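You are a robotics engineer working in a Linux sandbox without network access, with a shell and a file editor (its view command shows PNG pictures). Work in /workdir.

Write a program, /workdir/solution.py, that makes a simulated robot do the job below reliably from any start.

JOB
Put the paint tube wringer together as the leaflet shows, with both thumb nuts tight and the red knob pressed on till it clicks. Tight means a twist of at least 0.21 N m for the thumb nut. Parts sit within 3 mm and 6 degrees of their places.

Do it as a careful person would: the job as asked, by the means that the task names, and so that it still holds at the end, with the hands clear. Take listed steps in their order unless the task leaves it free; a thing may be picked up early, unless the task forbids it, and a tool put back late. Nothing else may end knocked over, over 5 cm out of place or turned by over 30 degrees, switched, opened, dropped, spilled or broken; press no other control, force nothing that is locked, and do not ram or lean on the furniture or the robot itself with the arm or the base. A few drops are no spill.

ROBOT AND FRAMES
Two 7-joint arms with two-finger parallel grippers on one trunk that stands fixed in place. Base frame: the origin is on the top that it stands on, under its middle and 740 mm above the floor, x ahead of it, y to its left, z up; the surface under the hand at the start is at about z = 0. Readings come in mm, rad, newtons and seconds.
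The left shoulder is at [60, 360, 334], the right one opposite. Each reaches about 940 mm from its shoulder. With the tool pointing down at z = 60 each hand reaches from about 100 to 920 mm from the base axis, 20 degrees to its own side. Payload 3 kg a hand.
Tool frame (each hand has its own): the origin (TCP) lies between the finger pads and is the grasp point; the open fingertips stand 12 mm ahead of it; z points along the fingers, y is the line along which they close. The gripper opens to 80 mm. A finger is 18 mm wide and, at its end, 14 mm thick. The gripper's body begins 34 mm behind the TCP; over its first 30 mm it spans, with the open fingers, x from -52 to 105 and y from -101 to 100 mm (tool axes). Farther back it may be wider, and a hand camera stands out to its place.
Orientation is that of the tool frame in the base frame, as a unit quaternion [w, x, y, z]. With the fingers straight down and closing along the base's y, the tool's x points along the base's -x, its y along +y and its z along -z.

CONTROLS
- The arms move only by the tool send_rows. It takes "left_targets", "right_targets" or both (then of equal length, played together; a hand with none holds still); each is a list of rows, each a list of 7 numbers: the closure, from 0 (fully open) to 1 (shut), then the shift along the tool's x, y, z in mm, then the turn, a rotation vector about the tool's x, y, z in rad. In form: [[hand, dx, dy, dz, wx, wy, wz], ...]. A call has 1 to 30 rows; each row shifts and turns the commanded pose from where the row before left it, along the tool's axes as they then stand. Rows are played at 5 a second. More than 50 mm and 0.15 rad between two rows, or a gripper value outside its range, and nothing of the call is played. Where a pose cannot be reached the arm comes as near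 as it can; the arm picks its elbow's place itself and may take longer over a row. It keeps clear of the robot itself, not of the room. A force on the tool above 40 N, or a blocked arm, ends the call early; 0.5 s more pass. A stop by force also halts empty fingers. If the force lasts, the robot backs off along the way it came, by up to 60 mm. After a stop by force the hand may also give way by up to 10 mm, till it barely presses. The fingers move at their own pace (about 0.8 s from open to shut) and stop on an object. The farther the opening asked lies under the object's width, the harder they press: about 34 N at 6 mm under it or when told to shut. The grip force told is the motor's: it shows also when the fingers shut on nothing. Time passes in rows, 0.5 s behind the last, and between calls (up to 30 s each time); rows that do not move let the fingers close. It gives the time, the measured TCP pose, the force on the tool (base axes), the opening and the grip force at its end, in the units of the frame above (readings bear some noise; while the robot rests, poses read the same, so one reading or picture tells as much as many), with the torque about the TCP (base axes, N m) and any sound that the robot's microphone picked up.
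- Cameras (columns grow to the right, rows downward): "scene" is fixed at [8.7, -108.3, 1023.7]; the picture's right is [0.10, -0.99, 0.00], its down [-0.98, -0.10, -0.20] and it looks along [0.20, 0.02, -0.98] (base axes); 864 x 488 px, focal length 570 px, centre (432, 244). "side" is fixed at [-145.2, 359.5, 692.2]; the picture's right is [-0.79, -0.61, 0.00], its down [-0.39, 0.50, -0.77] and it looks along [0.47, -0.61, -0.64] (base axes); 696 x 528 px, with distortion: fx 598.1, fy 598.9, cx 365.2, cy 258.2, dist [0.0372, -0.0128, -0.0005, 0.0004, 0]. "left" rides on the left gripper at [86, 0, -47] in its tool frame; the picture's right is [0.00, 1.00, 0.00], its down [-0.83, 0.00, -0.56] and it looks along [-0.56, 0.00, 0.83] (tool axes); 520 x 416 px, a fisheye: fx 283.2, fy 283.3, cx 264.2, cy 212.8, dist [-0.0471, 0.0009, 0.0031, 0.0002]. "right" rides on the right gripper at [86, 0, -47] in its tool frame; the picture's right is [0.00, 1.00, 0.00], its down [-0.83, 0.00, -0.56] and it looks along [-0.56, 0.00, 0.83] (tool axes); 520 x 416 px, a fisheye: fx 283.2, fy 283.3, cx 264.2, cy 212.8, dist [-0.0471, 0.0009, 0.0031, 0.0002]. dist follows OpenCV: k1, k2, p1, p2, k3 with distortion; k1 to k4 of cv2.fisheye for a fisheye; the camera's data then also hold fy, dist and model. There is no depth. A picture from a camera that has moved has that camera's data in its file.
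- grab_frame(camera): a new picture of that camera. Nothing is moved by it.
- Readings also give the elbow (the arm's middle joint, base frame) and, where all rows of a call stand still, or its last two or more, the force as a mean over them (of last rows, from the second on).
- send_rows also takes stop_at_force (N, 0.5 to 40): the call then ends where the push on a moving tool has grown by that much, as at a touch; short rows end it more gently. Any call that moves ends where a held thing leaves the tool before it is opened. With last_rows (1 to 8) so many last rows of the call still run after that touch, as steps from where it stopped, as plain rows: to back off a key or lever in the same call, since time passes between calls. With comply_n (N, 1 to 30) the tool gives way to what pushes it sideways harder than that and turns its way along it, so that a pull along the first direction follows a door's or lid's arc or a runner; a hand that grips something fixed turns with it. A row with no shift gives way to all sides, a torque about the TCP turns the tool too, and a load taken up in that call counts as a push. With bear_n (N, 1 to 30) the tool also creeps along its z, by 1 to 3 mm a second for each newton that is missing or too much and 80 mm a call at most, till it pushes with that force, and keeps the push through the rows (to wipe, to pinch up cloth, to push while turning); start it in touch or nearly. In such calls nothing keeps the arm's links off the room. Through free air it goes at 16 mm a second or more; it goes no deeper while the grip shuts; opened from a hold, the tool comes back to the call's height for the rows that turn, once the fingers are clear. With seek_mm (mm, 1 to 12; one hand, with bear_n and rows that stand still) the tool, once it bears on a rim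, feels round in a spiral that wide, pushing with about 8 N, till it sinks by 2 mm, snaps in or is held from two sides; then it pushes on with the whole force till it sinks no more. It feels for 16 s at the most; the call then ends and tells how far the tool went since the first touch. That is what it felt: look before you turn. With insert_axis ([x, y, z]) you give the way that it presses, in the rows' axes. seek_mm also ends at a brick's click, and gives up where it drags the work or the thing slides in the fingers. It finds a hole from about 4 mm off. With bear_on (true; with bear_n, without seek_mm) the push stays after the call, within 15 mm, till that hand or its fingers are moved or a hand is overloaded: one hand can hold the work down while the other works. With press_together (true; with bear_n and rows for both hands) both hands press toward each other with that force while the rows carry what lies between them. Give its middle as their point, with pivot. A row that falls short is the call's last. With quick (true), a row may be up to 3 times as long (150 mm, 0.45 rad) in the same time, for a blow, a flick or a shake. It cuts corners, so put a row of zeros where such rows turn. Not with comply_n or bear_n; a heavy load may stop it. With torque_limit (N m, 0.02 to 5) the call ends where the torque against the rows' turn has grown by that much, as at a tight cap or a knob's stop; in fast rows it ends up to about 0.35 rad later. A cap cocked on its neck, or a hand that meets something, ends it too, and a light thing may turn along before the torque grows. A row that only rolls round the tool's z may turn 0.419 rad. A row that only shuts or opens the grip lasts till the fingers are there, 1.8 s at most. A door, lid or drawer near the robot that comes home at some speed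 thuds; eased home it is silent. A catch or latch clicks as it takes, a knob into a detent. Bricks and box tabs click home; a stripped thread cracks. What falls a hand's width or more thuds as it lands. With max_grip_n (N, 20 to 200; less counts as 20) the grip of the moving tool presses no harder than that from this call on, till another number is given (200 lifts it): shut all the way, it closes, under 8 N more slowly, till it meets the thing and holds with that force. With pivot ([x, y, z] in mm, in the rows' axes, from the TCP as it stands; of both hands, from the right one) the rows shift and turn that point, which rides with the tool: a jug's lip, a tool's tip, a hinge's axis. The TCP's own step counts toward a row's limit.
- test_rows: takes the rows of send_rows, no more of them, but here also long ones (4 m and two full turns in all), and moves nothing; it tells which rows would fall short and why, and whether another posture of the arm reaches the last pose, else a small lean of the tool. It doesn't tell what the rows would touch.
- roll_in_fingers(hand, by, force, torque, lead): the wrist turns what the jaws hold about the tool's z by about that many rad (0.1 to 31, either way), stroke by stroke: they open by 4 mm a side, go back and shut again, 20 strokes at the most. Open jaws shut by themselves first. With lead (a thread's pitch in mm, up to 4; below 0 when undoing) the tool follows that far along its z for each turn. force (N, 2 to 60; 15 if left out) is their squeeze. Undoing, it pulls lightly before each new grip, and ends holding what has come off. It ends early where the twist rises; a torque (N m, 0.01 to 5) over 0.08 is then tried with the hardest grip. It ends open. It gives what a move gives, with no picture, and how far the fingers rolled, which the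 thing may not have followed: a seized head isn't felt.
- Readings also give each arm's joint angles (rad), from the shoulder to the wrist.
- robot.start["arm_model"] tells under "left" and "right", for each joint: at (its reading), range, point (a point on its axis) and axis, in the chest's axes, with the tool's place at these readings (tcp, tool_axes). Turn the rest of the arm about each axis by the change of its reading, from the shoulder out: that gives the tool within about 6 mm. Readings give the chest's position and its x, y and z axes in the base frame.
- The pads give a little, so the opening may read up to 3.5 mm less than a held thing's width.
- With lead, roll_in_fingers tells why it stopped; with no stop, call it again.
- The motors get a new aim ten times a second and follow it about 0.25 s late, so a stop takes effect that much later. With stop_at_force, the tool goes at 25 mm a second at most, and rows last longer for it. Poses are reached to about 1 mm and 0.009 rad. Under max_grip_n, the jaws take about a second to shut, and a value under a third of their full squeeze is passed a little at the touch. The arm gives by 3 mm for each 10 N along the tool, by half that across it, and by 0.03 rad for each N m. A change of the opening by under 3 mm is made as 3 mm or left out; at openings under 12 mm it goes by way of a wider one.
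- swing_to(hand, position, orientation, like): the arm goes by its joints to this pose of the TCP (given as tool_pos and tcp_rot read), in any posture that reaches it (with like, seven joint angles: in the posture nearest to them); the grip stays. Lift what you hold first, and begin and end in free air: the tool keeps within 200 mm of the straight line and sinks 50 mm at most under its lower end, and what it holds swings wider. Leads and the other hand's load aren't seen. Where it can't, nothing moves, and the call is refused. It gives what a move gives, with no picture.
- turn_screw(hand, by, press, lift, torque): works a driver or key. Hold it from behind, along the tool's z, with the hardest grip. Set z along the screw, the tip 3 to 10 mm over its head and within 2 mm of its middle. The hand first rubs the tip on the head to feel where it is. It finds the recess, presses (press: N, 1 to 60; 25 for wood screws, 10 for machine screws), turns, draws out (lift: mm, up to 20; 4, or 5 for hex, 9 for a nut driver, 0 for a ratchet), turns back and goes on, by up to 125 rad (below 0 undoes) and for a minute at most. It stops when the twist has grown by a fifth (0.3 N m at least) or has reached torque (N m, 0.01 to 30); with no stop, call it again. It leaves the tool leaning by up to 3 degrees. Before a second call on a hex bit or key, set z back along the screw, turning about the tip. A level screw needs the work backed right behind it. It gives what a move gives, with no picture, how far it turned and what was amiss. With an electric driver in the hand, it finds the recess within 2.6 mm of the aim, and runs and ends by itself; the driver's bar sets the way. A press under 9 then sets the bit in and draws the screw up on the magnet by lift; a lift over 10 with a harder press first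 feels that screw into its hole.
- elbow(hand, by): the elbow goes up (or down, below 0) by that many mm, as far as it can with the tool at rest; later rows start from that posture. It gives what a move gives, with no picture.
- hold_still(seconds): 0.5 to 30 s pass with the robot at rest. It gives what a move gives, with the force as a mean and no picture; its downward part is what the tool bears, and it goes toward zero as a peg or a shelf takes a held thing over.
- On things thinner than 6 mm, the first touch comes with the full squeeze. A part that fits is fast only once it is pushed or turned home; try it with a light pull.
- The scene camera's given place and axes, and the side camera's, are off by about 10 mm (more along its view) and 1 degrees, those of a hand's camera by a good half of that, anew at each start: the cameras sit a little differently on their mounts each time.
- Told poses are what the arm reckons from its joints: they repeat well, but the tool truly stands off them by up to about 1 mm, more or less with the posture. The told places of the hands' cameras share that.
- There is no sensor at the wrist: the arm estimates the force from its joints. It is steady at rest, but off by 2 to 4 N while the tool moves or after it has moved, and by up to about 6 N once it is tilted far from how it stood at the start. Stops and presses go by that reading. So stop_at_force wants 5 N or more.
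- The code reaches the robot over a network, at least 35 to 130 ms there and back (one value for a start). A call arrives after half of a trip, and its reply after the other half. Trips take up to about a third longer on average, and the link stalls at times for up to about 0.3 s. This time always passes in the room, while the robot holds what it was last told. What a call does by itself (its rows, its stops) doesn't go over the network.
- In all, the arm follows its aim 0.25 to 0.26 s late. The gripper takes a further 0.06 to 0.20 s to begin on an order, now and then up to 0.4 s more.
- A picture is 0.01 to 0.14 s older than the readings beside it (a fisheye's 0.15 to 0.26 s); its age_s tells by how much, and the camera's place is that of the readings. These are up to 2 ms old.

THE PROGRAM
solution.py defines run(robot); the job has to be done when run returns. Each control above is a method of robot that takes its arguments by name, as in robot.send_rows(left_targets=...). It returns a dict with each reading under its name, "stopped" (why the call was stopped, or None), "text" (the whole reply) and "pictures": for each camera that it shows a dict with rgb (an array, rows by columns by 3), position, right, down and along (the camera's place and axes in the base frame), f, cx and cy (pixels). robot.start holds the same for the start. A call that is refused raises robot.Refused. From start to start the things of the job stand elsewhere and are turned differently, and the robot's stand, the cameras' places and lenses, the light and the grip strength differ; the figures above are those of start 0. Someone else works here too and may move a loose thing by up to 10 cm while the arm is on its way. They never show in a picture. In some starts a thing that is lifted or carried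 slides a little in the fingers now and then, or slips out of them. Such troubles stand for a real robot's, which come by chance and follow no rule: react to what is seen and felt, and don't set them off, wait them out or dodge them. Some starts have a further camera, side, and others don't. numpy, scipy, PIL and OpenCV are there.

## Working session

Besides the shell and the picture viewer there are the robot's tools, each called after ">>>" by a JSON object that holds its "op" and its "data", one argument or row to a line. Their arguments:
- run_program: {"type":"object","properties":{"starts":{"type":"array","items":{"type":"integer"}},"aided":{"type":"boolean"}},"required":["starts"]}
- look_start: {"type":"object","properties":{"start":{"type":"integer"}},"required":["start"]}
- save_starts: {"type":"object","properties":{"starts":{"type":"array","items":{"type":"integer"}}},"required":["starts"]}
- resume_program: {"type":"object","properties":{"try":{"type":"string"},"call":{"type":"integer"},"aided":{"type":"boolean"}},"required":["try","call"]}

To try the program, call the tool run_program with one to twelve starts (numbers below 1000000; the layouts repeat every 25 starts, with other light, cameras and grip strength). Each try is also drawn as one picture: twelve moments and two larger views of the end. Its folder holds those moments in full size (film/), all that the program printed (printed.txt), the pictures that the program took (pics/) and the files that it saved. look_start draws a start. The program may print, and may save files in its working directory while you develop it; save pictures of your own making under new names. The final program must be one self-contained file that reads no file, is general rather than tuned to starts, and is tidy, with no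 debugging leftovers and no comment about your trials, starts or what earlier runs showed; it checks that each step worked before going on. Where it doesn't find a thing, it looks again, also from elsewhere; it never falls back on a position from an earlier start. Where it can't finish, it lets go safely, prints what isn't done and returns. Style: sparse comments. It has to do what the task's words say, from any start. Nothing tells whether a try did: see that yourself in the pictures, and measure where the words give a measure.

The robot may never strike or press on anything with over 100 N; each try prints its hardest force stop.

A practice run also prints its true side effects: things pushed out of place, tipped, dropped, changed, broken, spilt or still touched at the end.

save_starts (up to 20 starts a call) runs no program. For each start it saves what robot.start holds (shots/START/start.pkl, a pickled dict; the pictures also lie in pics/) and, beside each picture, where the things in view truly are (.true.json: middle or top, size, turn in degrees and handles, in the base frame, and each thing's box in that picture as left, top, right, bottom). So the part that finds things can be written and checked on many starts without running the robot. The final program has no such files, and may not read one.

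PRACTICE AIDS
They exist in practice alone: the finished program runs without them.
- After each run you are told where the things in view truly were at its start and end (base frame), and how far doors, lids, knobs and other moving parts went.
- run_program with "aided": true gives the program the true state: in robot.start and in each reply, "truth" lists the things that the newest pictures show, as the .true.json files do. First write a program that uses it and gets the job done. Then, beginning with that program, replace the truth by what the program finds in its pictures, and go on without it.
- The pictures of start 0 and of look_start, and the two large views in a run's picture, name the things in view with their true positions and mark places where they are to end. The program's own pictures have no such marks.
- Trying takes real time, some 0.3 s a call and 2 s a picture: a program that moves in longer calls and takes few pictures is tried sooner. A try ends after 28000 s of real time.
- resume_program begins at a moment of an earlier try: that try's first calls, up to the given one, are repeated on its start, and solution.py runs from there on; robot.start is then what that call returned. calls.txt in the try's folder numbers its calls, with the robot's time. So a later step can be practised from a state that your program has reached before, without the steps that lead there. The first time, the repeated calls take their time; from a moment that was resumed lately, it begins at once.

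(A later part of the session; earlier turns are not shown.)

```bash
cd /workdir && cat src/e_shapes.py src/f_kinds.py src/g_view.py
```

```text
# ---------------------------------------------------------------- shapes

class Piece:
    """A prism or cone over an outline; a rim is only an edge, such as the mouth of a hole."""

    def __init__(self, outline, start, end, along_y=False, smooth=False, rim=False, taper=1.0):
        outline = np.asarray(outline, float)
        n, middle = len(outline), outline.mean(0)
        a, b = np.c_[outline, np.full(n, start)], np.c_[middle + taper * (outline - middle), np.full(n, end)]
        out, up = np.cross(np.roll(a, -1, 0) - a, b - a), np.tile(EZ * np.sign(end - start), (n, 1))
        out *= np.sign(((a - a.mean(0)) * out).sum()) / np.linalg.norm(out, axis=1)[:, None]
        order = [0, 2, 1] if along_y else [0, 1, 2]
        self.rim, self.round = rim, smooth
        self.corners = np.r_[a, b][:, order]
        self.normals = np.r_[out, up[:1], -up[:1]][:, order]
        self.levels = np.r_[(out * a).sum(1), up[0] @ b[0], -up[0] @ a[0]]
        edges = [np.stack([b, np.roll(b, -1, 0), up if rim else out, up], 1)]
        if not rim:
            edges += [np.stack([a, np.roll(a, -1, 0), out, -up], 1), np.stack([a, b, out, np.roll(out, 1, 0)], 1)]
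        self.edges = np.concatenate(edges)[..., order]
        self.smooth = (np.arange(len(self.edges)) >= 2 * n) & smooth


def ring(x, y, radius, n=24, lobes=0.0):
    angles = np.arange(n) * 2 * np.pi / n
    radius = radius + lobes * np.cos(8 * angles)
    return np.c_[x + radius * np.cos(angles), y + radius * np.sin(angles)]


def cuboid(x0, x1, y0, y1, z0, z1):
    return Piece([(x0, y0), (x1, y0), (x1, y1), (x0, y1)], z0, z1)


def rod(x, y, radius, start, end, along_y=False, end_radius=None):
    return Piece(ring(x, y, radius), start, end, along_y, smooth=True, taper=(end_radius or radius) / radius)


def hole(x, y, radius, inside, mouth, along_y=False):
    return Piece(ring(x, y, radius, 16), inside, mouth, along_y, rim=True)


class Shape:
    """A union of pieces, with points spread along its outer edges.
    A turn about its axis does not matter; where it shows, the phases are tried.
    A polished shape that stands on edge mirrors the table, and only its top shows."""

    def __init__(self, pieces, step, colour, axis=None, phases=(), polished=False, underside=None):
        self.colour, self.underside = colour, underside
        self.axis, self.phases, self.polished = axis, [spin(axis, angle) for angle in phases], polished
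        self.solids = [piece for piece in pieces if not piece.rim]
        columns = []
        for piece in pieces:
            start, end = piece.edges[:, 0], piece.edges[:, 1]
            length = np.linalg.norm(end - start, axis=1)
            counts = np.maximum(1, np.round(length / step)).astype(int)
            edge = np.repeat(np.arange(len(counts)), counts)
            points = start[edge] + (end - start)[edge] * np.concatenate([(np.arange(n) + 0.5) / n for n in counts])[:, None]
            keep = np.ones(len(points), bool)
            for solid in self.solids:
                if solid is not piece and not piece.rim:
                    keep &= (points @ solid.normals.T - solid.levels).max(1) > (-0.05 if piece.round else 0.05)
            edge = edge[keep]
            columns.append((points[keep], ((end - start) / length[:, None])[edge], piece.edges[edge, 2:], piece.smooth[edge]))
        self.points, self.tangents, self.faces, self.smooth = (np.concatenate(c) for c in zip(*columns))
        self.corners = np.concatenate([solid.corners for solid in self.solids])
        faces = [np.sort(np.ptp(solid.corners, axis=0))[1:].prod() for solid in self.solids]
        self.inner = np.concatenate([0.4 * solid.corners.mean(0) + 0.6 * solid.corners[::len(solid.corners) // 8][:8]
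                                     for solid, face in zip(self.solids, faces) if face > 0.25 * max(faces)])
        self.middle = (self.corners.min(0) + self.corners.max(0)) / 2
        self.radius = np.linalg.norm(self.corners - self.middle, axis=1).max()

    def hides(self, points, eye):
        hidden = np.zeros(len(points), bool)
        rays = eye - points
        for solid in self.solids:
            slope = rays @ solid.normals.T
            with np.errstate(all='ignore'):
                t = (solid.levels - 0.08 - points @ solid.normals.T) / slope
            hidden |= np.where(slope < 0, t, 0).max(1) < np.where(slope > 0, t, 1).min(1)
        return hidden

    def grounded(self, place):
        return shift(z=-carry(place, self.corners)[:, 2].min()) @ place

    def colourless(self):
        shape = copy.copy(self)
        shape.colour = None
        return shape

    def colours(self, up):
        return [self.colour, self.underside] if self.underside and up[2] < 0.5 else [self.colour]

    def on_edge(self, up):
        return self.polished and abs(up[2]) < 0.5

    def cores(self, up):
        """Points that are sure to show the shape's colour."""
        if not self.on_edge(up):
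            return self.inner
        up = np.sign(up) * (np.abs(up) == np.abs(up).max())
        tops = [solid.corners[solid.corners @ up > (self.corners @ up).max() - 1] for solid in self.solids]
        return np.concatenate([top.mean(0) + share * (top - top.mean(0)) for top in tops if len(top) for share in (0.2, 0.6)])

    def facing(self, eye, up):
        front = np.einsum('nfi,ni->nf', self.faces, eye - self.points) > 0
        if self.on_edge(up):
            front &= self.faces @ up > 0.5
        index = np.flatnonzero(np.where(self.smooth, front[:, 0] != front[:, 1], front.any(1)))
        return index[~self.hides(self.points[index], eye)]


# The frame's origin lies on the table under the middle of the rollers; y runs along them.
SIDES = (1, -1)
TOP, STUD_X, STUD_Y, STUD_TOP, PEG_X, PEG_Y, PEG_TOP = 91.0, 17.0, 45.0, 110.0, -43.0, 17.0, 57.3
FRAME_SHAPE = Shape(
    [cuboid(-71.7, 44.7, -74.9, 74.9, 0, 8.4), cuboid(-10.3, 10.3, 49.7, 53.6, 32, 56)]
    + [Piece([(t * 4.6, 8.4), (t * 4.6, TOP - 3), (t * 6.3, TOP), (t * 25.8, TOP), (t * 25.8, 8.4)], s * 40.4, s * 49.7, True)
       for s in SIDES for t in SIDES]
    + [piece for s in SIDES for piece in (
        cuboid(-4.6, 4.6, s * 40.4, s * 49.7, 8.4, 39.7), rod(s * STUD_X, s * STUD_Y, 3.1, TOP, STUD_TOP - 0.4),
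        rod(PEG_X, s * PEG_Y, 7.9, 8.4, 50), rod(PEG_X, s * PEG_Y, 2.2, 50, PEG_TOP))], 2.5, 'blue')
FRAME_BOXES = Boxes((-72, 45, -75, 75, 0, 8.5), *[(x - 4, x + 4, s * 60, s * 68, 8, 10.5) for x in (-62.4, 33.8) for s in SIDES],
                    (-11, 11, 50, 54, 30, 57), *[span for s in SIDES for span in (
    (-26, -4.5, s * 40, s * 50, 0, TOP), (4.5, 26, s * 40, s * 50, 0, TOP), (-5, 5, s * 40, s * 50, 0, 40),
    (s * STUD_X - 3, s * STUD_X + 3, s * 42, s * 48, TOP, STUD_TOP + 1),
    (PEG_X - 8, PEG_X + 8, s * 9, s * 25, 0, 50), (PEG_X - 3, PEG_X + 3, s * 14, s * 20, 50, PEG_TOP))])
CRADLE_BOXES = Boxes((-50, 50, -49, 49, -24, -18), (-50, 50, 40, 49, -24, 3), (-50, 50, -49, -40, -24, 3))
CHOCK_BOXES = Boxes((-30, 30, -16, 44, -29, -24), (-30, 30, -16, -12.5, -29, -13), (-30, 30, 0.5, 13, -29, -5))
LEAFLET_SHAPE = Shape([Piece([(0, 0), (2, 0), (162, 265), (160, 265)], -210, 210, True)], 8, 'grey')
LEAFLET_BOXES = (Boxes((0, 8, -212, 212, 0, 312)).at(spin(EY, 31)) + Boxes((20, 200, -212, 212, 0, 30), (90, 200, -212, 212, 0, 150)))
FOOT_BOXES = Boxes((-156, 8, -96, 96, 0, 16), (-135, 0, -68, 68, 0, 100), (0, 66, -45, 45, 0, 140), (-55, 45, -62, 62, 0, 140))
MAST_BOXES = Boxes((-48, 48, -48, 48, 0, 40), (-110, 66, -32, 32, 40, 85), (-30, 30, -25, 25, 0, 1200))


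# ---------------------------------------------------------------- the parts

def grip(point, yaw, lean, depth):
    """Tool pose with the given point that far ahead of the TCP; at yaw 0 the fingers close along y."""
    return shift(*point) @ spin(EZ, yaw) @ spin(EY, -lean) @ HAND_DOWN @ shift(z=-depth)


def low_grip(x, y, yaw, lean, tip):
    """A grip whose fingertips end at the given height."""
    angle = np.radians(lean)
    return grip((x, y, tip + 6 * np.cos(angle) + 9 * abs(np.sin(angle))), yaw, lean, 6)


def patch(x=(0, 0), y=(0, 0), z=(0, 0)):
    return np.array(list(product(*(np.linspace(low, high, int((high - low) / 1.5) + 1) for low, high in (x, y, z)))))


class Pinch:
    """A pair of faces that the fingers can close on, given as points midway between them."""

    def __init__(self, points, yaw, width, cost=0.0):
        self.points, self.yaw, self.width, self.cost = points, yaw, width, cost

    def holds(self, random, count):
        rotations = (turn(EZ, np.radians(self.yaw + 180 * random.integers(2, size=count)))
                     @ turn(EY, random.uniform(-np.pi, np.pi, count)))
        return pose(random.choice(self.points, count), rotations) @ pose(random.uniform((-8, 0, -11), (8, 0, 0), (count, 3)))

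    def rate(self, holds, middle):
        """Centres tool poses on the faces. Tells what each costs for a small or lopsided contact, and its skew."""
        local = (self.points - holds[:, None, :3, 3]) @ holds[:, :3, :3]
        touched = (np.abs(local[..., 0]) < 8) & (np.abs(local[..., 2] - 2.5) < 8.5)
        shares = touched / np.maximum(touched.sum(1, keepdims=True), 1)
        contact = np.minimum(touched.sum(1) / (np.abs(self.points - self.points.mean(0)) < 8.3).all(1).sum(), 1)
        costs = self.cost + 4 * (1 - contact) + 50 * (contact < 0.25) + np.linalg.norm(shares @ self.points - middle, axis=1) / 10
        skews = np.cross(holds[:, :3, 1], turn(EZ, np.radians(self.yaw)) @ EY)
        return holds @ pose(np.outer((shares * local[..., 1]).sum(1), EY)), costs, skews


class Kind:
    """grips: (cost, tool pose, width) fit for mounting; pinches: only fit for shifting or turning the part.
    pick_turns, seat_turns: (cost, turn) that leave the part as good as unchanged.
    entries: (cost, shifts off the seat from free air to where the part is let go).
    rests: (how often it has to be turned before it can be mounted, pose on the table)."""

    def __init__(self, name, shape, boxes, grips, pinches, pick_turns, seat_turns, entries, tilts, holder=None):
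        self.name, self.shape, self.boxes, self.grips, self.pinches = name, shape, boxes, grips, pinches
        self.pick_turns, self.seat_turns, self.entries = pick_turns, seat_turns, entries
        self.rests = [(stage, shape.grounded(tilt)) for stage, tilt in tilts]
        self.stocked = self.rests[0][1] if holder is None else shift(z=holder)

    def lie(self, place):
        """The entry of rests that a place comes nearest to."""
        return max(self.rests, key=lambda rest: max(rest[1][2, :3] @ (place @ twist)[2, :3] for _, twist in self.pick_turns))

    def stage(self, place):
        return self.lie(place)[0]


def leans(limit):
    return [(0.4 * (lean / 15) ** 2, lean) for lean in range(-limit, limit + 1, 15)]


LIFT = 70.0
UPRIGHT = (0, np.eye(4))
HALF_TURNS = [(0, spin(EZ, 0)), (0, spin(EZ, 180))]
YAWS = [(0, spin(EZ, angle)) for angle in range(0, 360, 15)]
ROLLS = [((angle / 20) ** 2, spin(EY, angle)) for angle in (0, 10, -10, 20, -20, 32, -32, 45, -45)]


def roller(name, end, height, drops):
    shape = Shape([rod(0, 0, 11.9, -35, 35, True)] + [piece for s, tip in ((1, 49.5), (-1, end)) for piece in (
        rod(0, 0, 7.5, s * 35, s * 39.2, True, 3.9), rod(0, 0, 3.9, s * 39.2, s * (tip - 1), True),
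        rod(0, 0, 3.9, s * (tip - 1), s * tip, True, 2.9))], 2, 'grey', EY)
    return Kind(
        name, shape, Boxes((-12, 12, -35, 35, -12, 12), (-4, 4, -end, 49.5, -4, 4)),
        [(abs(y) / 15 + abs(lean) / 15, grip((0, y, 0), yaw, lean, 3), 24)
         for yaw in (90, -90) for y in (0, 7, -7, 12, -12) for lean in (0, 8, -8, 20, -20)],
        [Pinch(patch(y=(-30, 30)), 90, 24)], ROLLS, ROLLS,
        [(drop / 4, [shift(0, -0.4, z) for z in (116 - height, 100 - height, drop)]) for drop in drops], [UPRIGHT], 24)


LONG_ROLLER = roller('long roller', 68.2, 44, (0, 6, 11, 16))
SHORT_ROLLER = roller('short roller', 49.5, 68, (0,))
LONG_AXLE = Shape([rod(0, 0, 3.9, -65, -55, True)], 0.2, 'grey', EY)
BLOCK = Kind(
    'brass block',
    Shape([cuboid(-8.9, 8.9, s * 5.35, s * 8.7, 4.1, 18) for s in SIDES] + [cuboid(-4, 4, -5.35, 5.35, 0, 18)], 1, 'brass'),
    Boxes((-9, 9, -8.6, 8.6, 0, 18)),
    [(cost + tip / 2.5 - 1, low_grip(0, 0, 0, lean, tip), 17) for cost, lean in leans(30) for tip in (2.5, 7)],
    [Pinch(patch(x=(-9, 9), z=(4, 18)), 0, 17), Pinch(patch(y=(-8.5, 8.5), z=(4, 18)), 90, 18, 1)],
    HALF_TURNS, HALF_TURNS, [(drop / 6, [shift(z=40), shift(z=23), shift(z=drop)]) for drop in (4, 8.5)],
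    [UPRIGHT, (1, spin(EY, 90)), (1, spin(EX, 90)), (1, spin(EY, 37)), (1, spin(EX, 50)), (2, spin(EY, 180))])
BRIDGE = Kind(
    'bridge plate',
    Shape([Piece([(s * 19.5 + 6.6 * np.cos(a), t * 49.6 + 6.6 * np.sin(a))
                  for k, (s, t) in enumerate(((1, 1), (-1, 1), (-1, -1), (1, -1)))
                  for a in np.pi / 2 * (k + np.arange(4) / 3)], 0, 7.8, smooth=True)]
          + [hole(s * STUD_X, s * STUD_Y, 3.2, *levels) for s in SIDES for levels in ((6.8, 7.8), (1, 0))], 2, 'blue'),
    Boxes((-26, 26, -56, 56, 0, 8)),
    [(2 * cost + abs(y) / 10, low_grip(0, y, 90, lean, 1.3), 52) for y in (0, 15, -15) for cost, lean in leans(30)],
    [Pinch(patch(y=(-45, 45), z=(0, 8)), 90, 52)],
    HALF_TURNS, HALF_TURNS, [(0, [shift(z=36), shift(z=23), shift()])],
    [UPRIGHT, (1, spin(EX, 90)), (2, spin(EX, 180))])
NUT = Kind(
    'thumb nut',
    Shape([rod(0, 0, 13.7, 4.5, 15), rod(0, 0, 8.6, 0, 4.5), hole(0, 0, 3.6, 14, 15), hole(0, 0, 3.3, 1, 0)],
          1.2, 'black', EZ, underside='brass'),
    Boxes((-14, 14, -14, 14, 0, 15)),
    [(0, low_grip(0, 0, 0, 0, 2.5), 28)], [Pinch(patch(x=(-3, 3), z=(5, 14.5)), 0, 28)],
    YAWS, YAWS, [(0, [shift(z=30), shift(z=15), shift()])], [UPRIGHT, (1, spin(EY, 90)), (2, spin(EY, 180))])
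GUIDE = Kind(
    'tube guide',
    Shape([cuboid(-26, 26, s * 24.9, s * 28, 0, 16) for s in SIDES] + [cuboid(-26, 26, -24.9, 24.9, 0, 6.2)]
          + [hole(0, s * PEG_Y, 3.1, *levels) for s in SIDES for levels in ((5.2, 6.2), (1, 0))], 1.6, 'steel', polished=True),
    Boxes((-26, 26, -28, 28, 0, 6), (-26, 26, 25, 28, 0, 16), (-26, 26, -28, -25, 0, 16)),
    [(abs(lean) / 20 - x / 12 + tip / 5, low_grip(x, 0, yaw, lean * s, tip), 56)
     for yaw, s in ((0, 1), (180, -1)) for x in (-5, -10, -15, -19) for lean in (0, 4, 8, 14, 22) for tip in (2, 6)]
    + [(tip - x / 6 - 6, low_grip(x, s * 26.5, 180, lean, tip), 3)
       for s in SIDES for x, lean in ((-14, 0), (-17, 6), (-19, 10), (-20, 11), (-21, 12)) for tip in (7.5, 8.5)],
    [Pinch(patch(x=(-24, 24), z=(0, 16)), 0, 56), Pinch(patch(y=(-26, 26), z=(0, 6)), 90, 52, 1),
     Pinch(patch((-24, 24), (26.5, 26.5), (6, 16)), 0, 3, 2)],
    HALF_TURNS, HALF_TURNS[:1],
    [(cost, [shift(x, 0, z), shift(x + 1, 0, 11), shift(z=11), shift()]) for cost, x, z in ((0, -16, 24), (2, -13, 24))]
    + [(4 + drop / 4, [*above, shift(-13, 0, 24), shift(z=12), shift(z=drop)])
       for above in ([], [shift(-15, 0, 40) @ spin(EY, 3)]) for drop in (0, 4.5)],
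    [UPRIGHT, (1, spin(EY, 90)), (1, spin(EX, 90)), (2, spin(EY, 180))])
KNOB = Kind(
    'red knob',
    Shape([Piece(ring(0, 0, 22.8, 64, 1.15), -11.5, 0, True, True), rod(0, 0, 9, 0, 13.8, True),
           hole(0, 0, 5.3, 12.8, 13.8, True)], 1.6, 'red', EY, np.arange(0, 45, 7.5)),
    Boxes((-24, 24, -12, 0, -24, 24), (-9, 9, 0, 14, -9, 9)),
    [(abs(lean - 25) / 20, grip((0, -8, 0), yaw, s * lean, 6), 47) for yaw, s in ((90, 1), (-90, -1))
     for lean in (10, 17, 25, 35, 45)],
    [Pinch(patch(y=(-11, -1), z=(-4, 4)), 90, 47), Pinch(patch((-8, 8), (-6, -6), (12, 22)), 0, 12, 1)],
    ROLLS + [(4, spin(EY, angle)) for angle in range(60, 301, 30)], ROLLS, [(0, [shift(y=-36), shift(y=-22), shift()])],
    [UPRIGHT, (0, spin(EX, -45)), (0, spin(EX, -90)), (1, spin(EX, 90))], 29)

STEPS = [(LONG_ROLLER, shift(z=44)), (SHORT_ROLLER, shift(z=68)),
         (BLOCK, shift(0, STUD_Y, 72)), (BLOCK, shift(0, -STUD_Y, 72)), (BRIDGE, shift(z=TOP)),
         (NUT, shift(STUD_X, STUD_Y, TOP + 8)), (NUT, shift(-STUD_X, -STUD_Y, TOP + 8)),
         (GUIDE, shift(PEG_X, 0, 50)), (KNOB, shift(0, -67, 44))]


class Part:
    def __init__(self, kind, place):
        self.kind, self.place, self.lift = kind, place, LIFT * EZ
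        self.mounted, self.cleared, self.shifts = False, False, 0

    @property
    def middle(self):
        return carry(self.place, self.kind.shape.middle)

    def overlap(self, boxes):
        return boxes.contain(carry(self.place, self.kind.shape.inner)).mean()


# ---------------------------------------------------------------- pictures

# Limits of greenness and of warmth.
COLOURS = {'table': (0.125, 9, -0.36, 0.12), 'blue': (-0.12, 9, -9, -0.42), 'red': (-9, -0.2, 0.5, 9),
           'brass': (0.12, 9, 0.25, 9), 'grey': (-0.15, 0.11, -0.32, 0.36), 'steel': (-0.16, 0.11, -0.32, 0.54),
           'black': (-0.18, 0.11, -0.32, 0.7)}


def chroma(rgb):
    """Greenness and warmth of each pixel, with the light's cast taken out by way of the green table."""
    red, green, blue = cv2.split(np.log(cv2.GaussianBlur(rgb.astype(np.float32), (0, 0), 0.8) + 20))
    greenness, warmth = green - (red + blue) / 2, red - blue + 0.13
    table = (greenness > 0.15) & (np.abs(warmth) < 0.35)
    return cv2.merge([greenness, warmth - np.float32(np.median(warmth[table]) if table.mean() > 0.02 else 0)])


class View:
    """A picture from a hand camera, with the pose that the arm had."""

    def __init__(self, picture, arm, other):
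        self.arm, self.tool, self.opening = arm, arm.tool, arm.width
        axes = np.array([picture[key] for key in ('right', 'down', 'along')]).T
        self.told = pose(carry(arm.tool, CAMERA_AT), Rotation.from_matrix(axes).as_matrix())
        self.focal = np.array([picture['f'], picture['fy']])
        self.centre = np.array([picture['cx'], picture['cy']])
        self.distortion = np.r_[picture['dist'][::-1], 1]
        self.rgb = picture['rgb']
        self.tones = cv2.GaussianBlur(16 * np.sqrt(self.rgb.astype(np.float32) + 6), (0, 0), 0.6)
        self.chroma = chroma(self.rgb)
        dx, dy = (cv2.Sobel(self.tones, -1, *order) / 8 for order in ((1, 0), (0, 1)))
        tensor = np.stack([(dx * dx).sum(-1), 2 * (dx * dy).sum(-1), (dy * dy).sum(-1)], -1)
        self.lines = cv2.GaussianBlur(tensor / (tensor[..., :1] + tensor[..., 2:] + 36), (0, 0), 0.8)
        self.robot = ((HAND_BODY + finger_boxes(arm.width)).at(arm.tool) + HAND_BODY.at(other.tool)
                     + arm.links() + other.links()).without_near(self.told[:3, 3], 20)

    @property
    def camera(self):
        return self.told @ self.arm.lens

    def pixels(self, local):
        radius = np.maximum(np.hypot(local[..., 0], local[..., 1]), 1e-9)
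        angle = np.arctan2(radius, local[..., 2])
        scale = np.minimum(angle, 1.5) * np.polyval(self.distortion, np.minimum(angle, 1.5) ** 2) / radius
        return local[..., :2] * scale[..., None] * self.focal + self.centre

    def project(self, points):
        return self.pixels(carry(inverse(self.camera), points))

    def inside(self, pixels, border=4):
        size = np.array(self.rgb.shape[1::-1]) - 1
        return (((pixels > border) & (pixels < size - border)).all(-1)
                & (np.linalg.norm(pixels - size / 2, axis=-1) < 0.53 * size[0]))

    def sees(self, points, blockers):
        seen = self.inside(self.project(points))
        seen[seen] = ~(self.robot + blockers).hide(points[seen], self.camera[:3, 3])
        return seen

    def shows(self, shape, place, blockers):
        return self.sees(carry(place, shape.points[::5]), blockers).mean() > 0.4

    def colour(self, names, pixels):
        """How surely each pixel has one of the named colours."""
        values = self.sample(self.chroma, pixels)
        depths = [np.minimum(values - COLOURS[name][::2], COLOURS[name][1::2] - values).min(-1) for name in names]
        return np.clip(0.5 + np.max(depths, 0) / 0.07, 0, 1)

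    def sample(self, image, pixels):
        pixels = pixels.astype(np.float32)
        return cv2.remap(image, pixels[..., 0], pixels[..., 1], cv2.INTER_LINEAR, borderMode=cv2.BORDER_REPLICATE)

    def find_edges(self, pixels, normals, reach):
        """Offset along each normal to the most likely edge, and that edge's strength."""
        steps = np.arange(-reach - 1, reach + 1.01, 0.5)
        lines = pixels[:, None] + normals[:, None] * steps[:, None]
        sideways = (normals[:, ::-1] * [1, -1])[:, None]
        profile = sum(self.sample(self.tones, lines + k * sideways) for k in (-1.3, 0, 1.3)) / 3
        slope = np.linalg.norm(profile[:, 2:] - profile[:, :-2], axis=2)
        before, here, after, steps = slope[:, :-2], slope[:, 1:-1], slope[:, 2:], steps[2:-2]
        peak = (here >= after) & (here > before)
        k = np.argmax(peak * np.minimum(here, 20) * np.exp(-0.5 * (steps / (0.6 * reach)) ** 2), 1)
        a, b, c, found = (array[np.arange(len(k)), k] for array in (before, here, after, peak))
        return steps[k] + 0.5 * np.clip(0.5 * (a - c) / np.minimum(a - 2 * b + c, -1e-6), -1, 1), b * found

    def outline(self, shape, place, blockers):
        """The shape's visible edge points: index, place and slopes of the projection, normals in the picture."""
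        local = inverse(self.camera) @ place
        index = shape.facing(inverse(local)[:3, 3], place[2, :3])
        index = index[self.sees(carry(place, shape.points[index]), blockers)]
        points = carry(local, shape.points[index])
        slopes = np.stack([self.pixels(points + 0.05 * axis) - self.pixels(points) for axis in np.eye(3)], -1) / 0.05
        along = rotate(slopes, shape.tangents[index] @ local[:3, :3].T)
        return index, points, slopes, along[:, ::-1] * [1, -1] / np.maximum(np.linalg.norm(along, axis=1), 1e-9)[:, None]

    def match(self, shape, place, pivot, blockers, reach):
        """For the shape's visible edge points: how they move with the pivot and the lens, offsets, weights."""
        index, points, slopes, normals = self.outline(shape, place, blockers)
        if not len(index):
            return np.zeros((0, 12)), np.zeros(0), np.zeros(0)
        # From close by, a pixel is finer than the shape is known.
        grain = max(1, 150 / np.linalg.norm(points.mean(0)))
        offsets, strength = self.find_edges(self.pixels(points), normals, round(2 * grain * reach) / 2)
        push = np.einsum('ni,nij->nj', normals, slopes) / grain
        own = push @ (inverse(self.camera) @ pivot)[:3, :3]
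        levers = carry(inverse(pivot) @ self.camera, points)
        jacobian = np.c_[own, np.cross(levers, own), -push, -np.cross(points, push)]
        return jacobian, offsets / grain, np.clip((strength - 2) / 6, 0, 1)

    def evidence(self, shape, place, shifts, blockers):
        """For the shape moved by each shift: sums and counts of edges along it, its colour in it and round it."""
        index, points, slopes, normals = (column[::1 + len(column) // 150] for column in self.outline(shape, place, blockers))
        cores = carry(place, shape.cores(place[2, :3]))
        cores = cores[self.sees(cores, blockers)]
        if len(index) < 6 or len(cores) < 3:
            return np.zeros((2, 3, len(shifts)))
        pixels = self.project(carry(self.camera, points) + shifts[:, None])
        edges = (self.sample(self.lines, pixels) * np.c_[normals[:, 0] ** 2, normals.prod(1), normals[:, 1] ** 2]).sum(-1)
        layers = edges, np.ones_like(edges), np.zeros_like(edges)
        if shape.colour:
            colours = shape.colours(place[2, :3])
            back, aside = inverse(place) @ self.camera, rotate(np.linalg.pinv(slopes), 3 * normals)
            rim = [(pixels + 3 * side * normals)[:, ~shape.hides(carry(back, 3 * (points + side * aside)), back[:3, 3])]
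                   for side in SIDES]
            layers = (edges, self.colour(colours, self.project(cores + shifts[:, None])),
                      self.colour(colours, np.concatenate(rim + [pixels[:, :1]], 1)))
        return np.array([[layer.sum(1) for layer in layers], [np.full(len(shifts), layer.shape[1]) for layer in layers]])


def twist(t):
    return np.r_[t[:3, 3], rotvec(t[:3, :3])]


def fit(shape, place, views, blockers, spread, reach, pivot=None, expected=None, lens_spread=()):
    """Fits a shape's edges to the pictures. The spread, in mm and degrees along the pivot's axes, tells how far
    it may lie from where it is expected. With lens_spread the camera's mount is fitted too. Each view gets slack
    for the arm's own error, and along its line of sight for the error in the shape's size.
    Returns the place and the share of its edge points that lie on an edge."""
    arm, expected = views[0].arm, place if expected is None else expected
    pivot = shift(*carry(place, shape.middle)) if pivot is None else pivot
    free, slack = 6 + len(lens_spread), np.zeros((len(views), 3))
    sights = [(carry(place, shape.middle) - view.camera[:3, 3]) @ pivot[:3, :3] * 0.25 / shape.radius for view in views]
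    stiffness = inverse(block_diag(
        np.diag(np.r_[spread, lens_spread] * np.tile([1, 1, 1] + [np.pi / 180] * 3, 2)[:free]) ** 2,
        *(np.outer(sight, sight) + np.eye(3) * (0.4 if len(views) > 1 else 0.01) ** 2 for sight in sights)))
    for reach in [r for r in (20, 14, 10, 8, 6, 4, 4, 3, 3) if r <= reach] + [2, 2, 1.5]:
        turned = max((place @ phase for phase in shape.phases), default=place,
                     key=lambda turned: likeness(shape.colourless(), turned, views, blockers)[0][0])
        matches = [view.match(shape, shift(*pivot[:3, :3] @ own) @ turned, pivot, blockers, reach) for view, own in zip(views, slack)]
        jacobian, offsets, strength = (np.concatenate(column) for column in zip(*matches))
        if len(offsets) < 8:
            return expected, 0.0
        trust = np.concatenate([np.full(len(m[1]), min(1, 60 / max(len(m[1]), 1))) for m in matches]) / 0.4 ** 2
        drift = np.r_[np.r_[twist(inverse(pivot) @ place @ inverse(expected) @ pivot), twist(arm.lens)][:free], slack.ravel()]
        jacobian, step = np.c_[jacobian[:, :free], block_diag(*(m[0][:, :3] for m in matches))], np.zeros(len(drift))
        for _ in range(6):
            misfit = offsets - jacobian @ step
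            weight = trust * strength / (1 + (misfit / max(0.4, reach / 5)) ** 2)
            step = np.linalg.solve((jacobian.T * weight) @ jacobian + stiffness, jacobian.T @ (weight * offsets) - stiffness @ drift)
        place = pivot @ nudge(step[:6]) @ inverse(pivot) @ place
        slack += step[free:].reshape(-1, 3)
        if shape.axis is not None:
            place = place @ nudge(np.r_[0, 0, 0, shape.axis * (twist(inverse(place) @ expected)[3:] @ shape.axis)])
        if lens_spread:
            arm.lens = arm.lens @ nudge(step[6:12])
    return place, float(np.mean(strength * (np.abs(misfit) < 0.8)))
```

```bash
cd /workdir && cat src/g_wfind.py src/h_plan.py
```

```text
# ---------------------------------------------------------------- finding things

CELL = 2.0
RESTING = (30, 30, 0.3, 0.1, 0.1, 300)
LEANING = (30, 30, 5, 7, 7, 300)


class Chart:
    """The pictures laid out on a level plane over a part of the table."""

    def __init__(self, views, blockers, span, height):
        self.views, self.corner = views, np.array(span[::2], float)
        x, y = np.meshgrid(np.arange(span[0], span[1], CELL), np.arange(span[2], span[3], CELL))
        points = np.stack([x, y, np.full_like(x, height)], -1)
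        self.pixels, self.weights = [], []
        if not views:
            raise Failed('no camera can get a view of the table')
        for view in views:
            coarse = points[::4, ::4]
            seen = view.sees(coarse.reshape(-1, 3), blockers).reshape(coarse.shape[:2])
            seen = cv2.erode(seen.astype(np.uint8), np.ones((3, 3))).repeat(4, 0).repeat(4, 1)[:len(x), :x.shape[1]]
            rays = view.camera[:3, 3] - points
            self.pixels.append(view.project(points))
            self.weights.append(seen * (rays[..., 2] / (rays ** 2).sum(-1)) ** 3)
        self.weights = np.array(self.weights) / np.maximum(np.sum(self.weights, 0), 1e-30)

    def layers(self, *colours):
        return np.array([view.colour(colours, pixels) for view, pixels in zip(self.views, self.pixels)])

    def blend(self, *colours):
        return (self.layers(*colours) * self.weights).sum(0).astype(np.float32)

    def bare(self):
        return ((self.layers('table') > 0.5) & (self.weights > 0)).any(0)

    def search(self, image, outlines, yaws, least, count):
        """Best matches of an outline that is filled in the image and clear around: (score, pose)."""
        size = int(max(np.linalg.norm(outline, axis=1).max() for outline in outlines) / CELL) + 5
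        scores = []
        for yaw in yaws:
            fill = np.zeros((2 * size + 1,) * 2, np.float32)
            for outline in outlines:
                corners = outline @ turn(EZ, np.radians(yaw))[:2, :2].T / CELL + size
                cv2.fillConvexPoly(fill, cv2.convexHull(np.round(16 * corners).astype(np.int32)), 1, shift=4)
            around = cv2.dilate(fill, np.ones((7, 7))) - fill
            scores.append(cv2.filter2D(image, -1, fill / fill.sum() - around / around.sum(), borderType=cv2.BORDER_REPLICATE))
        best, which, found = np.max(scores, 0), np.argmax(scores, 0), []
        while len(found) < count and best.max() > least:
            row, column = np.unravel_index(best.argmax(), best.shape)
            found.append(shift(*(self.corner + CELL * np.array([column, row]))) @ spin(EZ, yaws[which[row, column]]))
            cv2.circle(best, (int(column), int(row)), max(11, int(0.6 * size)), 0, -1)
        return found


def likeness(shape, place, views, blockers, shifts=np.zeros((1, 3))):
    """For each shift: the share of edges and how much the shape's colour stands out from what is round it."""
    sums, counts = np.sum([view.evidence(shape, place, shifts, blockers) for view in views], 0)
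    edges, within, around = sums / np.maximum(counts, 1)
    return edges, np.maximum(within - 0.6 * around, 0)


def judge(shape, place, views, blockers, spread, reach=4, pivot=None, expected=None):
    """Fits a shape and tells how well edges and colour bear it out, from 0 to 1."""
    place, edges = fit(shape, place, views, blockers, spread, reach, pivot, expected)
    return place, np.sqrt(edges * likeness(shape, place, views, blockers)[1][0])


def locate(shape, guess, views, blockers, span, angle, spread=RESTING, pivot=None):
    """The best place and its score, among shifts over a span of the pivot's x and y and turns about its z."""
    pivot = shift(*carry(guess, shape.middle)) if pivot is None else pivot
    step = min(np.linalg.norm(view.camera[:3, 3] - pivot[:3, 3]) for view in views) / 120
    xs, ys = (step * np.arange(np.floor(low / step), np.ceil(high / step) + 1) for low, high in (span[:2], span[2:]))
    shifts = np.array([(x, y, 0) for x in xs for y in ys]) @ pivot[:3, :3].T
    turns = int(angle / min(12, 1.5 * np.degrees(step / shape.radius)))
    if shape.axis is not None and abs(pivot[:3, 2] @ guess[:3, :3] @ shape.axis) > 0.9:
        turns = 0
    tries = []
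    for yaw in np.linspace(-angle, angle, 2 * turns + 1) if turns else [0]:
        place = pivot @ spin(EZ, yaw) @ inverse(pivot) @ guess
        scores = np.prod(likeness(shape, place, views, blockers, shifts), 0)
        tries.append((scores.max(), shift(*shifts[scores.argmax()]) @ place))
    places = [place for _, place in sorted(tries, key=lambda result: -result[0])]
    end_for_end = [place for place in places if apart(place, places[0])[1] > 150]
    return max((judge(shape, place, views, blockers, spread, 4, pivot, guess if angle < 45 else place)
                for place in places[:3] + end_for_end[:1]), key=lambda result: result[1])


def square(half):
    return -half, half, -half, half


def nearest(views, point, blockers, count=3):
    return sorted((view for view in views if view.sees(point[None], blockers)[0]),
                  key=lambda view: np.linalg.norm(view.camera[:3, 3] - point))[:count]


def identify(kind, guess, views, blockers, half, spread=RESTING):
    """Locates a part at any heading. The rollers are told apart, and end from end, by the long axle."""
    shape = SHORT_ROLLER.shape if kind is LONG_ROLLER else kind.shape
    near = nearest(views, carry(guess, shape.middle), blockers)
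    if not near:
        return guess, 0.0
    place, score = locate(shape, guess, near, blockers, square(half), 90 if shape is SHORT_ROLLER.shape else 180, spread)
    if shape is SHORT_ROLLER.shape:
        ends = [place @ twist for _, twist in HALF_TURNS]
        axles = [np.sqrt(np.prod(likeness(LONG_AXLE, end, nearest(views, carry(end, LONG_AXLE.middle), blockers) or near,
                                          blockers))) for end in ends]
        long = np.clip(5 * max(axles) - 1, 0, 1)
        place, score = ends[np.argmax(axles)], min(score, long if kind is LONG_ROLLER else 1 - long)
    return place, score * any(view.shows(shape, place, blockers) for view in near)


def detect(kind, rest, views, blockers, span):
    """Places on the table where a part may lie in this rest, as (place, score)."""
    shape, found = kind.shape, []
    rest = shift(*-carry(rest, shape.middle)[:2]) @ rest
    chart = Chart(views, blockers, span, carry(rest, shape.cores(rest[2, :3]))[:, 2].mean())
    outlines = [carry(rest, solid.corners)[:, :2] for solid in shape.solids]
    for guess in chart.search(chart.blend(*shape.colours(rest[2, :3])), outlines, range(0, 360, 15), 0.25, 5):
        found.append(identify(kind, guess @ rest, views, blockers, 16))
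        if found[-1][1] > 0.78:
            break
    return found


# ---------------------------------------------------------------- planning

DRAG = 70.0


class Move:
    """A straight-lined tool path from its far end (path[0]) inward, with what it is meant for.
    Once found feasible it has postures in which to begin it."""

    def __init__(self, cost, path, near=None, **purpose):
        self.cost, self.path, self.near, self.postures = cost, path, near, None
        self.__dict__.update(purpose)


def cheapest(moves):
    return sorted(moves, key=lambda move: move.cost)


class Room:
    def __init__(self, arms):
        self.arms = arms
        self.parts, self.clutter = [], Boxes()
        self.surveyed = False
        self.frame = self.leaflet = self.cradle = self.chock = None
        self.span = (-80.0, 740.0, min(-760.0, arms[0].tool[1, 3] - 140), 200.0)

    def other(self, arm):
        return next(other for other in self.arms if other is not arm)

    def field(self):
        return np.add(self.span, (30, -30, 15, 0))

    def loose(self):
        return [part for part in self.parts if not part.mounted]

    def ledges(self):
        """Raised places on which a fallen part can come to lie: (height, middle)."""
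        base = carry(self.frame, FRAME_SHAPE.middle)[:2]
        return ([(8.4, base)] + [(TOP + 8, base) for part in self.parts if part.kind is BRIDGE and part.mounted]
                + [(6, cradle[:2, 3]) for cradle in [self.cradle] if cradle is not None])

    def fixtures(self):
        boxes = MAST_BOXES + FOOT_BOXES.at(pose(self.arms[0].chain.foot)) + FOOT_BOXES.at(pose(self.arms[1].chain.foot))
        return boxes if self.leaflet is None else boxes + LEAFLET_BOXES.at(self.leaflet)

    def things(self, without=None, frame=True, holders=True):
        """Boxes round all that stands on the table."""
        boxes = self.fixtures()
        for place, fixture, wanted in ((self.frame, FRAME_BOXES, frame), (self.cradle, CRADLE_BOXES, holders),
                                       (self.chock, CHOCK_BOXES, holders)):
            if wanted and place is not None:
                boxes += fixture.at(place)
        for part in self.parts:
            if part is not without and all(part is not arm.held for arm in self.arms):
                boxes += part.kind.boxes.at(part.place, 0 if part.mounted else 0.5)
        return boxes

    def obstacles(self, without=None):
        """The things, the table, and all that has not been looked at."""
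        _, far, right, left = self.span
        boxes = self.things(without) + Boxes(
            (-900, 1500, -2000, 1500, -100, -3), (-900, -200, -2000, 1500, 0, 1500), (far, 1500, -2000, 1500, 0, 1500), (-900, 1500, -2000, right, 0, 1500),
            (150, far, left, 1500, 0, 50), (380, far, left, 1500, 0, 270))
        if self.leaflet is None:
            boxes += Boxes((500, far, right, left, 0, 270), (380, 500, right, left, 0, 200))
        if not self.surveyed:
            boxes += Boxes((0, 500, right, left, 0, 115 if self.frame is None else 55))
        return boxes

    def space(self, arm, opening=None, without=None):
        hand = HAND_BODY + finger_boxes(arm.width if opening is None else opening)
        if arm.held and opening is None:
            hand += arm.held.kind.boxes.at(arm.in_hand)
        return Space(arm, self.other(arm), self.obstacles(without), hand)

    def free_spots(self, part):
        """Open places on the table, on the way from the part to the frame: (cost, place)."""
        back, far, right, left = self.span
        points = np.array(list(product(np.arange(max(back + 100, 100), far - 100, 25), np.arange(right + 120, left - 60, 25), [0])))
        things = self.things(part) + self.clutter
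        room = ball_gaps(points[None], part.kind.shape.radius, things.poses, things.halves)[0].min(1)
        high = ball_gaps(points[None] + (0, 0, 110), 50, things.poses, things.halves)[0].min(1)
        reach = np.min([np.linalg.norm(points - arm.chain.foot, axis=1) for arm in self.arms], 0)
        costs = (sum(np.linalg.norm(points - place[:3, 3], axis=1) for place in (part.place, self.frame)) / 250
                 + np.maximum(50 - room, 0) / 10 + np.maximum(70 - high, 0) / 20 + np.maximum(290 - reach, 0) / 30)
        costs[room < 15] = np.inf
        spots = []
        while len(spots) < 6 and np.isfinite(costs.min()):
            spots.append((costs.min(), pose(points[costs.argmin()])))
            costs[np.linalg.norm(points - points[costs.argmin()], axis=1) < 100] = np.inf
        return spots


def feasible(space, moves, count=1, least=1.0):
    """The cheapest few of the moves that the hand has room for and the arm can follow."""
    moves = [move for move, gap in zip(moves, space.hand_gap(np.array([move.path[-1] for move in moves])))
             if gap > least] if moves else []
    if not moves:
        return []
    poses = [sampled(move.path, 18) for move in moves]
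    poses = [np.r_[line, [stand_off(line[-1], line[-2:][0]) @ line[-1]]] for line in poses]
    for move, gaps in zip(moves, np.split(space.hand_gap(np.concatenate(poses)), np.cumsum([len(p) for p in poses])[:-1])):
        move.cost += squeeze(gaps.min()) if gaps.min() > least else np.inf
    found, refused = [], []
    for move in cheapest(moves):
        if not np.isfinite(move.cost) or len(found) >= count and move.cost > found[count - 1].cost - 1.5:
            break
        if any(np.abs(move.path[-1] - tool)[:3, :3].max() < 0.08 and apart(move.path[-1], tool)[0] < 10 for tool in refused):
            continue
        q, costs = space.ways(move.path)
        if move.near is not None:
            costs = costs + 0.4 * np.linalg.norm(q - move.near, axis=1)
        if len(q):
            move.cost, move.postures = move.cost + costs.min(), q[np.argsort(costs)]
            found = cheapest(found + [move])
        else:
            refused.append(move.path[-1])
    return found


def seat_moves(room, arm, part, seat, hold, width, least=1.0):
    kind = part.kind
    moves = [Move(cost + extra, [room.frame @ seat @ out @ twist @ hold for out in entry], arm.q if arm.held else None)
             for cost, twist in kind.seat_turns for extra, entry in kind.entries]
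    return feasible(room.space(arm, width + 6, part), moves, 3 if arm.held else 1, least)


def seat_grips(room, arm, part, seat):
    """The grips of one width with which this arm can mount the part: (cost, hold, width, posture at the seat)."""
    found = []
    for cost, hold, width in part.kind.grips:
        if not found or width == found[0][2]:
            found += [(cost + move.cost, hold, width, move.postures[0])
                      for move in seat_moves(room, arm, part, seat, hold, width, 1.8)[:1]]
    return found


def pick_move(cost, place, hold, near, lift, **purpose):
    return Move(cost, [pose(lift) @ place @ hold, place @ hold], near, place=place, hold=hold, lift=lift, **purpose)


def direct_picks(room, arm, part, place, grips):
    """Ways to take the part from a place with a grip that also serves to mount it."""
    found = []
    for play, penalty in ((6, 0), (3, 2)):
        if grips and not found:
            opening = grips[0][2] + 2 * play
            moves = [pick_move(cost + extra + penalty, place @ twist, hold, near, part.lift, arm=arm, part=part, width=width, opening=opening, rest=None)
                     for cost, hold, width, near in grips for extra, twist in part.kind.pick_turns]
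            clear = table_gap(np.array([move.path[-1] for move in moves]), opening) > 1
            found = feasible(room.space(arm, opening, part), [move for move, good in zip(moves, clear) if good], 2)
    return found


def set_downs(kind, rest, holds, tilts):
    """Tool poses that leave the part on the table, that many degrees about the grip short of its rest."""
    tools = rest @ holds @ spin(EY, tilts)
    lowest = ((tools @ inverse(holds))[:, 2] @ np.c_[kind.shape.corners, np.ones(len(kind.shape.corners))].T).min(1)
    return pose(np.outer(0.5 - lowest, EZ)) @ tools


def put_moves(room, arm, part, rest, hold, width, near):
    tilts = np.array([0, 4, -4, 8, -8, 12, -12, 16, -16])
    downs = set_downs(part.kind, rest, np.array([hold] * len(tilts)), tilts)
    k = np.argmax(table_gap(downs, width + 10) > 1)
    moves = [Move(cost, [shift(z=height) @ spot @ spin(EZ, yaw) @ downs[k] for height in (45, 0)], near,
                  place=spot @ spin(EZ, yaw) @ rest) for cost, spot in room.free_spots(part) for yaw in range(0, 360, 30)]
    return feasible(room.space(arm, width + 10, part), moves, 12)


def pinch_picks(room, arm, part, rest, pinch, opening, random, count=5000):
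    """Draws random holds on a pair of faces, and betters the most promising ones step by step."""
    kind, space = part.kind, room.space(arm, opening, part)
    turning = kind.stage(part.place) > kind.stage(rest)
    drawn = random.integers(len(kind.pick_turns), size=count)
    extras, twists = (np.array(column)[drawn] for column in zip(*kind.pick_turns))
    tilts = random.choice([0, 0, 4, -4, 8, -8, 12, -12], count) * turning
    slants = random.choice([0, 0, 0.5, 1], count) * (part.middle[2] < 20)
    places, extras = part.place @ twists, extras + np.abs(tilts) / 4 + 2 * slants

    def rate(holds, k):
        holds, costs, skews = pinch.rate(holds, kind.shape.middle)
        tools, skews = places[k] @ holds, np.degrees(rotate(places[k, :3, :3], skews))
        lifts = LIFT * (EZ - slants[k, None] * (EZ + tools[:, :3, 2]))
        costs += (extras[k] + 8 * (1 + tools[:, 2, 2])
                  + (1 + 2 * turning) * (np.abs(skews[:, 2]) / 8 + (skews[:, :2] ** 2).sum(1) / 30))
        gaps = np.minimum(table_gap(tools, opening), table_gap(set_downs(kind, rest, holds, tilts[k]), opening))
        hopeful = (gaps > -8) & (costs < 45)
        gaps[hopeful] = np.min([gaps[hopeful], 4 * box_gaps(holds[hopeful], space.hand, kind.boxes) - 3] + [
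            space.hand_gap(pose(part_way * lifts[hopeful]) @ tools[hopeful]) for part_way in (0, 0.3, 0.8)], 0)
        return holds, lifts, np.where(gaps > 1, costs, np.inf), costs + squeeze(gaps) + 5 * (gaps < 1.5) + 100 * ~hopeful

    holds, _, _, marks = rate(pinch.holds(random, count), np.arange(count))
    k = np.argsort(marks + random.uniform(0, 30, count))[:120]
    holds = holds[k]
    for size in 0.8 ** np.arange(10):
        steps = random.normal(size=(4, len(k), 6)) * size * [3, 0, 3, 0.06, 0.15, 0.2] * (random.random((4, len(k), 6)) < 0.6)
        steps[0] = 0
        tried = rate(np.concatenate([holds @ nudge(step) for step in steps]), np.tile(k, 4))
        best = tried[3].reshape(4, -1).argmin(0) * len(k) + np.arange(len(k))
        holds, lifts, costs, _ = (column[best] for column in tried)
    return feasible(space, [pick_move(cost, place, hold, None, lift, arm=arm, part=part, width=pinch.width, opening=opening, rest=rest)
                            for cost, place, hold, lift in zip(costs, places[k], holds, lifts) if cost < 45], 2)


def shift_picks(room, arm, part, rest, random):
    """Ways to take the part so that it can be put down elsewhere, in the given rest."""
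    found = []
    for (play, penalty), pinch in product(((6, 0), (2.5, 3), (10, 3)), part.kind.pinches):
        if all(move.cost > 7 + penalty + pinch.cost for move in found):
            for move in pinch_picks(room, arm, part, rest, pinch, pinch.width + 2 * play, random):
                move.cost += penalty
                found.append(move)
    return cheapest(found)


def drag_moves(room, arm, part):
    """Ways to draw a part out into the open with the shut fingertips on its top."""
    kind, things, moves = part.kind, room.obstacles(part).without_near(part.middle * [1, 1, 0] - 10 * EZ, 1), []
    top = np.r_[part.middle[:2], carry(part.place, kind.shape.corners)[:, 2].max()]
    for way in turn(EZ, np.radians(np.arange(0, 360, 20))) @ EX:
        gaps = box_gaps(pose(np.outer(np.linspace(0, DRAG, 6), way)) @ part.place, kind.boxes, things)
        headroom = min(things.distances(top + DRAG * way + 50 * EZ).min(), 120)
        if gaps.min() > min(gaps[0], 0) - 1:
            for yaw, lean in product(range(0, 360, 30), (0, 15, -15, 30, -30)):
                tool = grip(top - 4 * way, yaw, lean, 12)
                moves.append(Move((FAR - gaps[1:].mean()) / 3 + (120 - headroom) / 5 + abs(lean) / 15,
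                                  [shift(z=35) @ tool, tool, pose(DRAG * way) @ tool], arm.q, arm=arm, part=part))
    return feasible(room.space(arm, 0, part), moves, 3)
```

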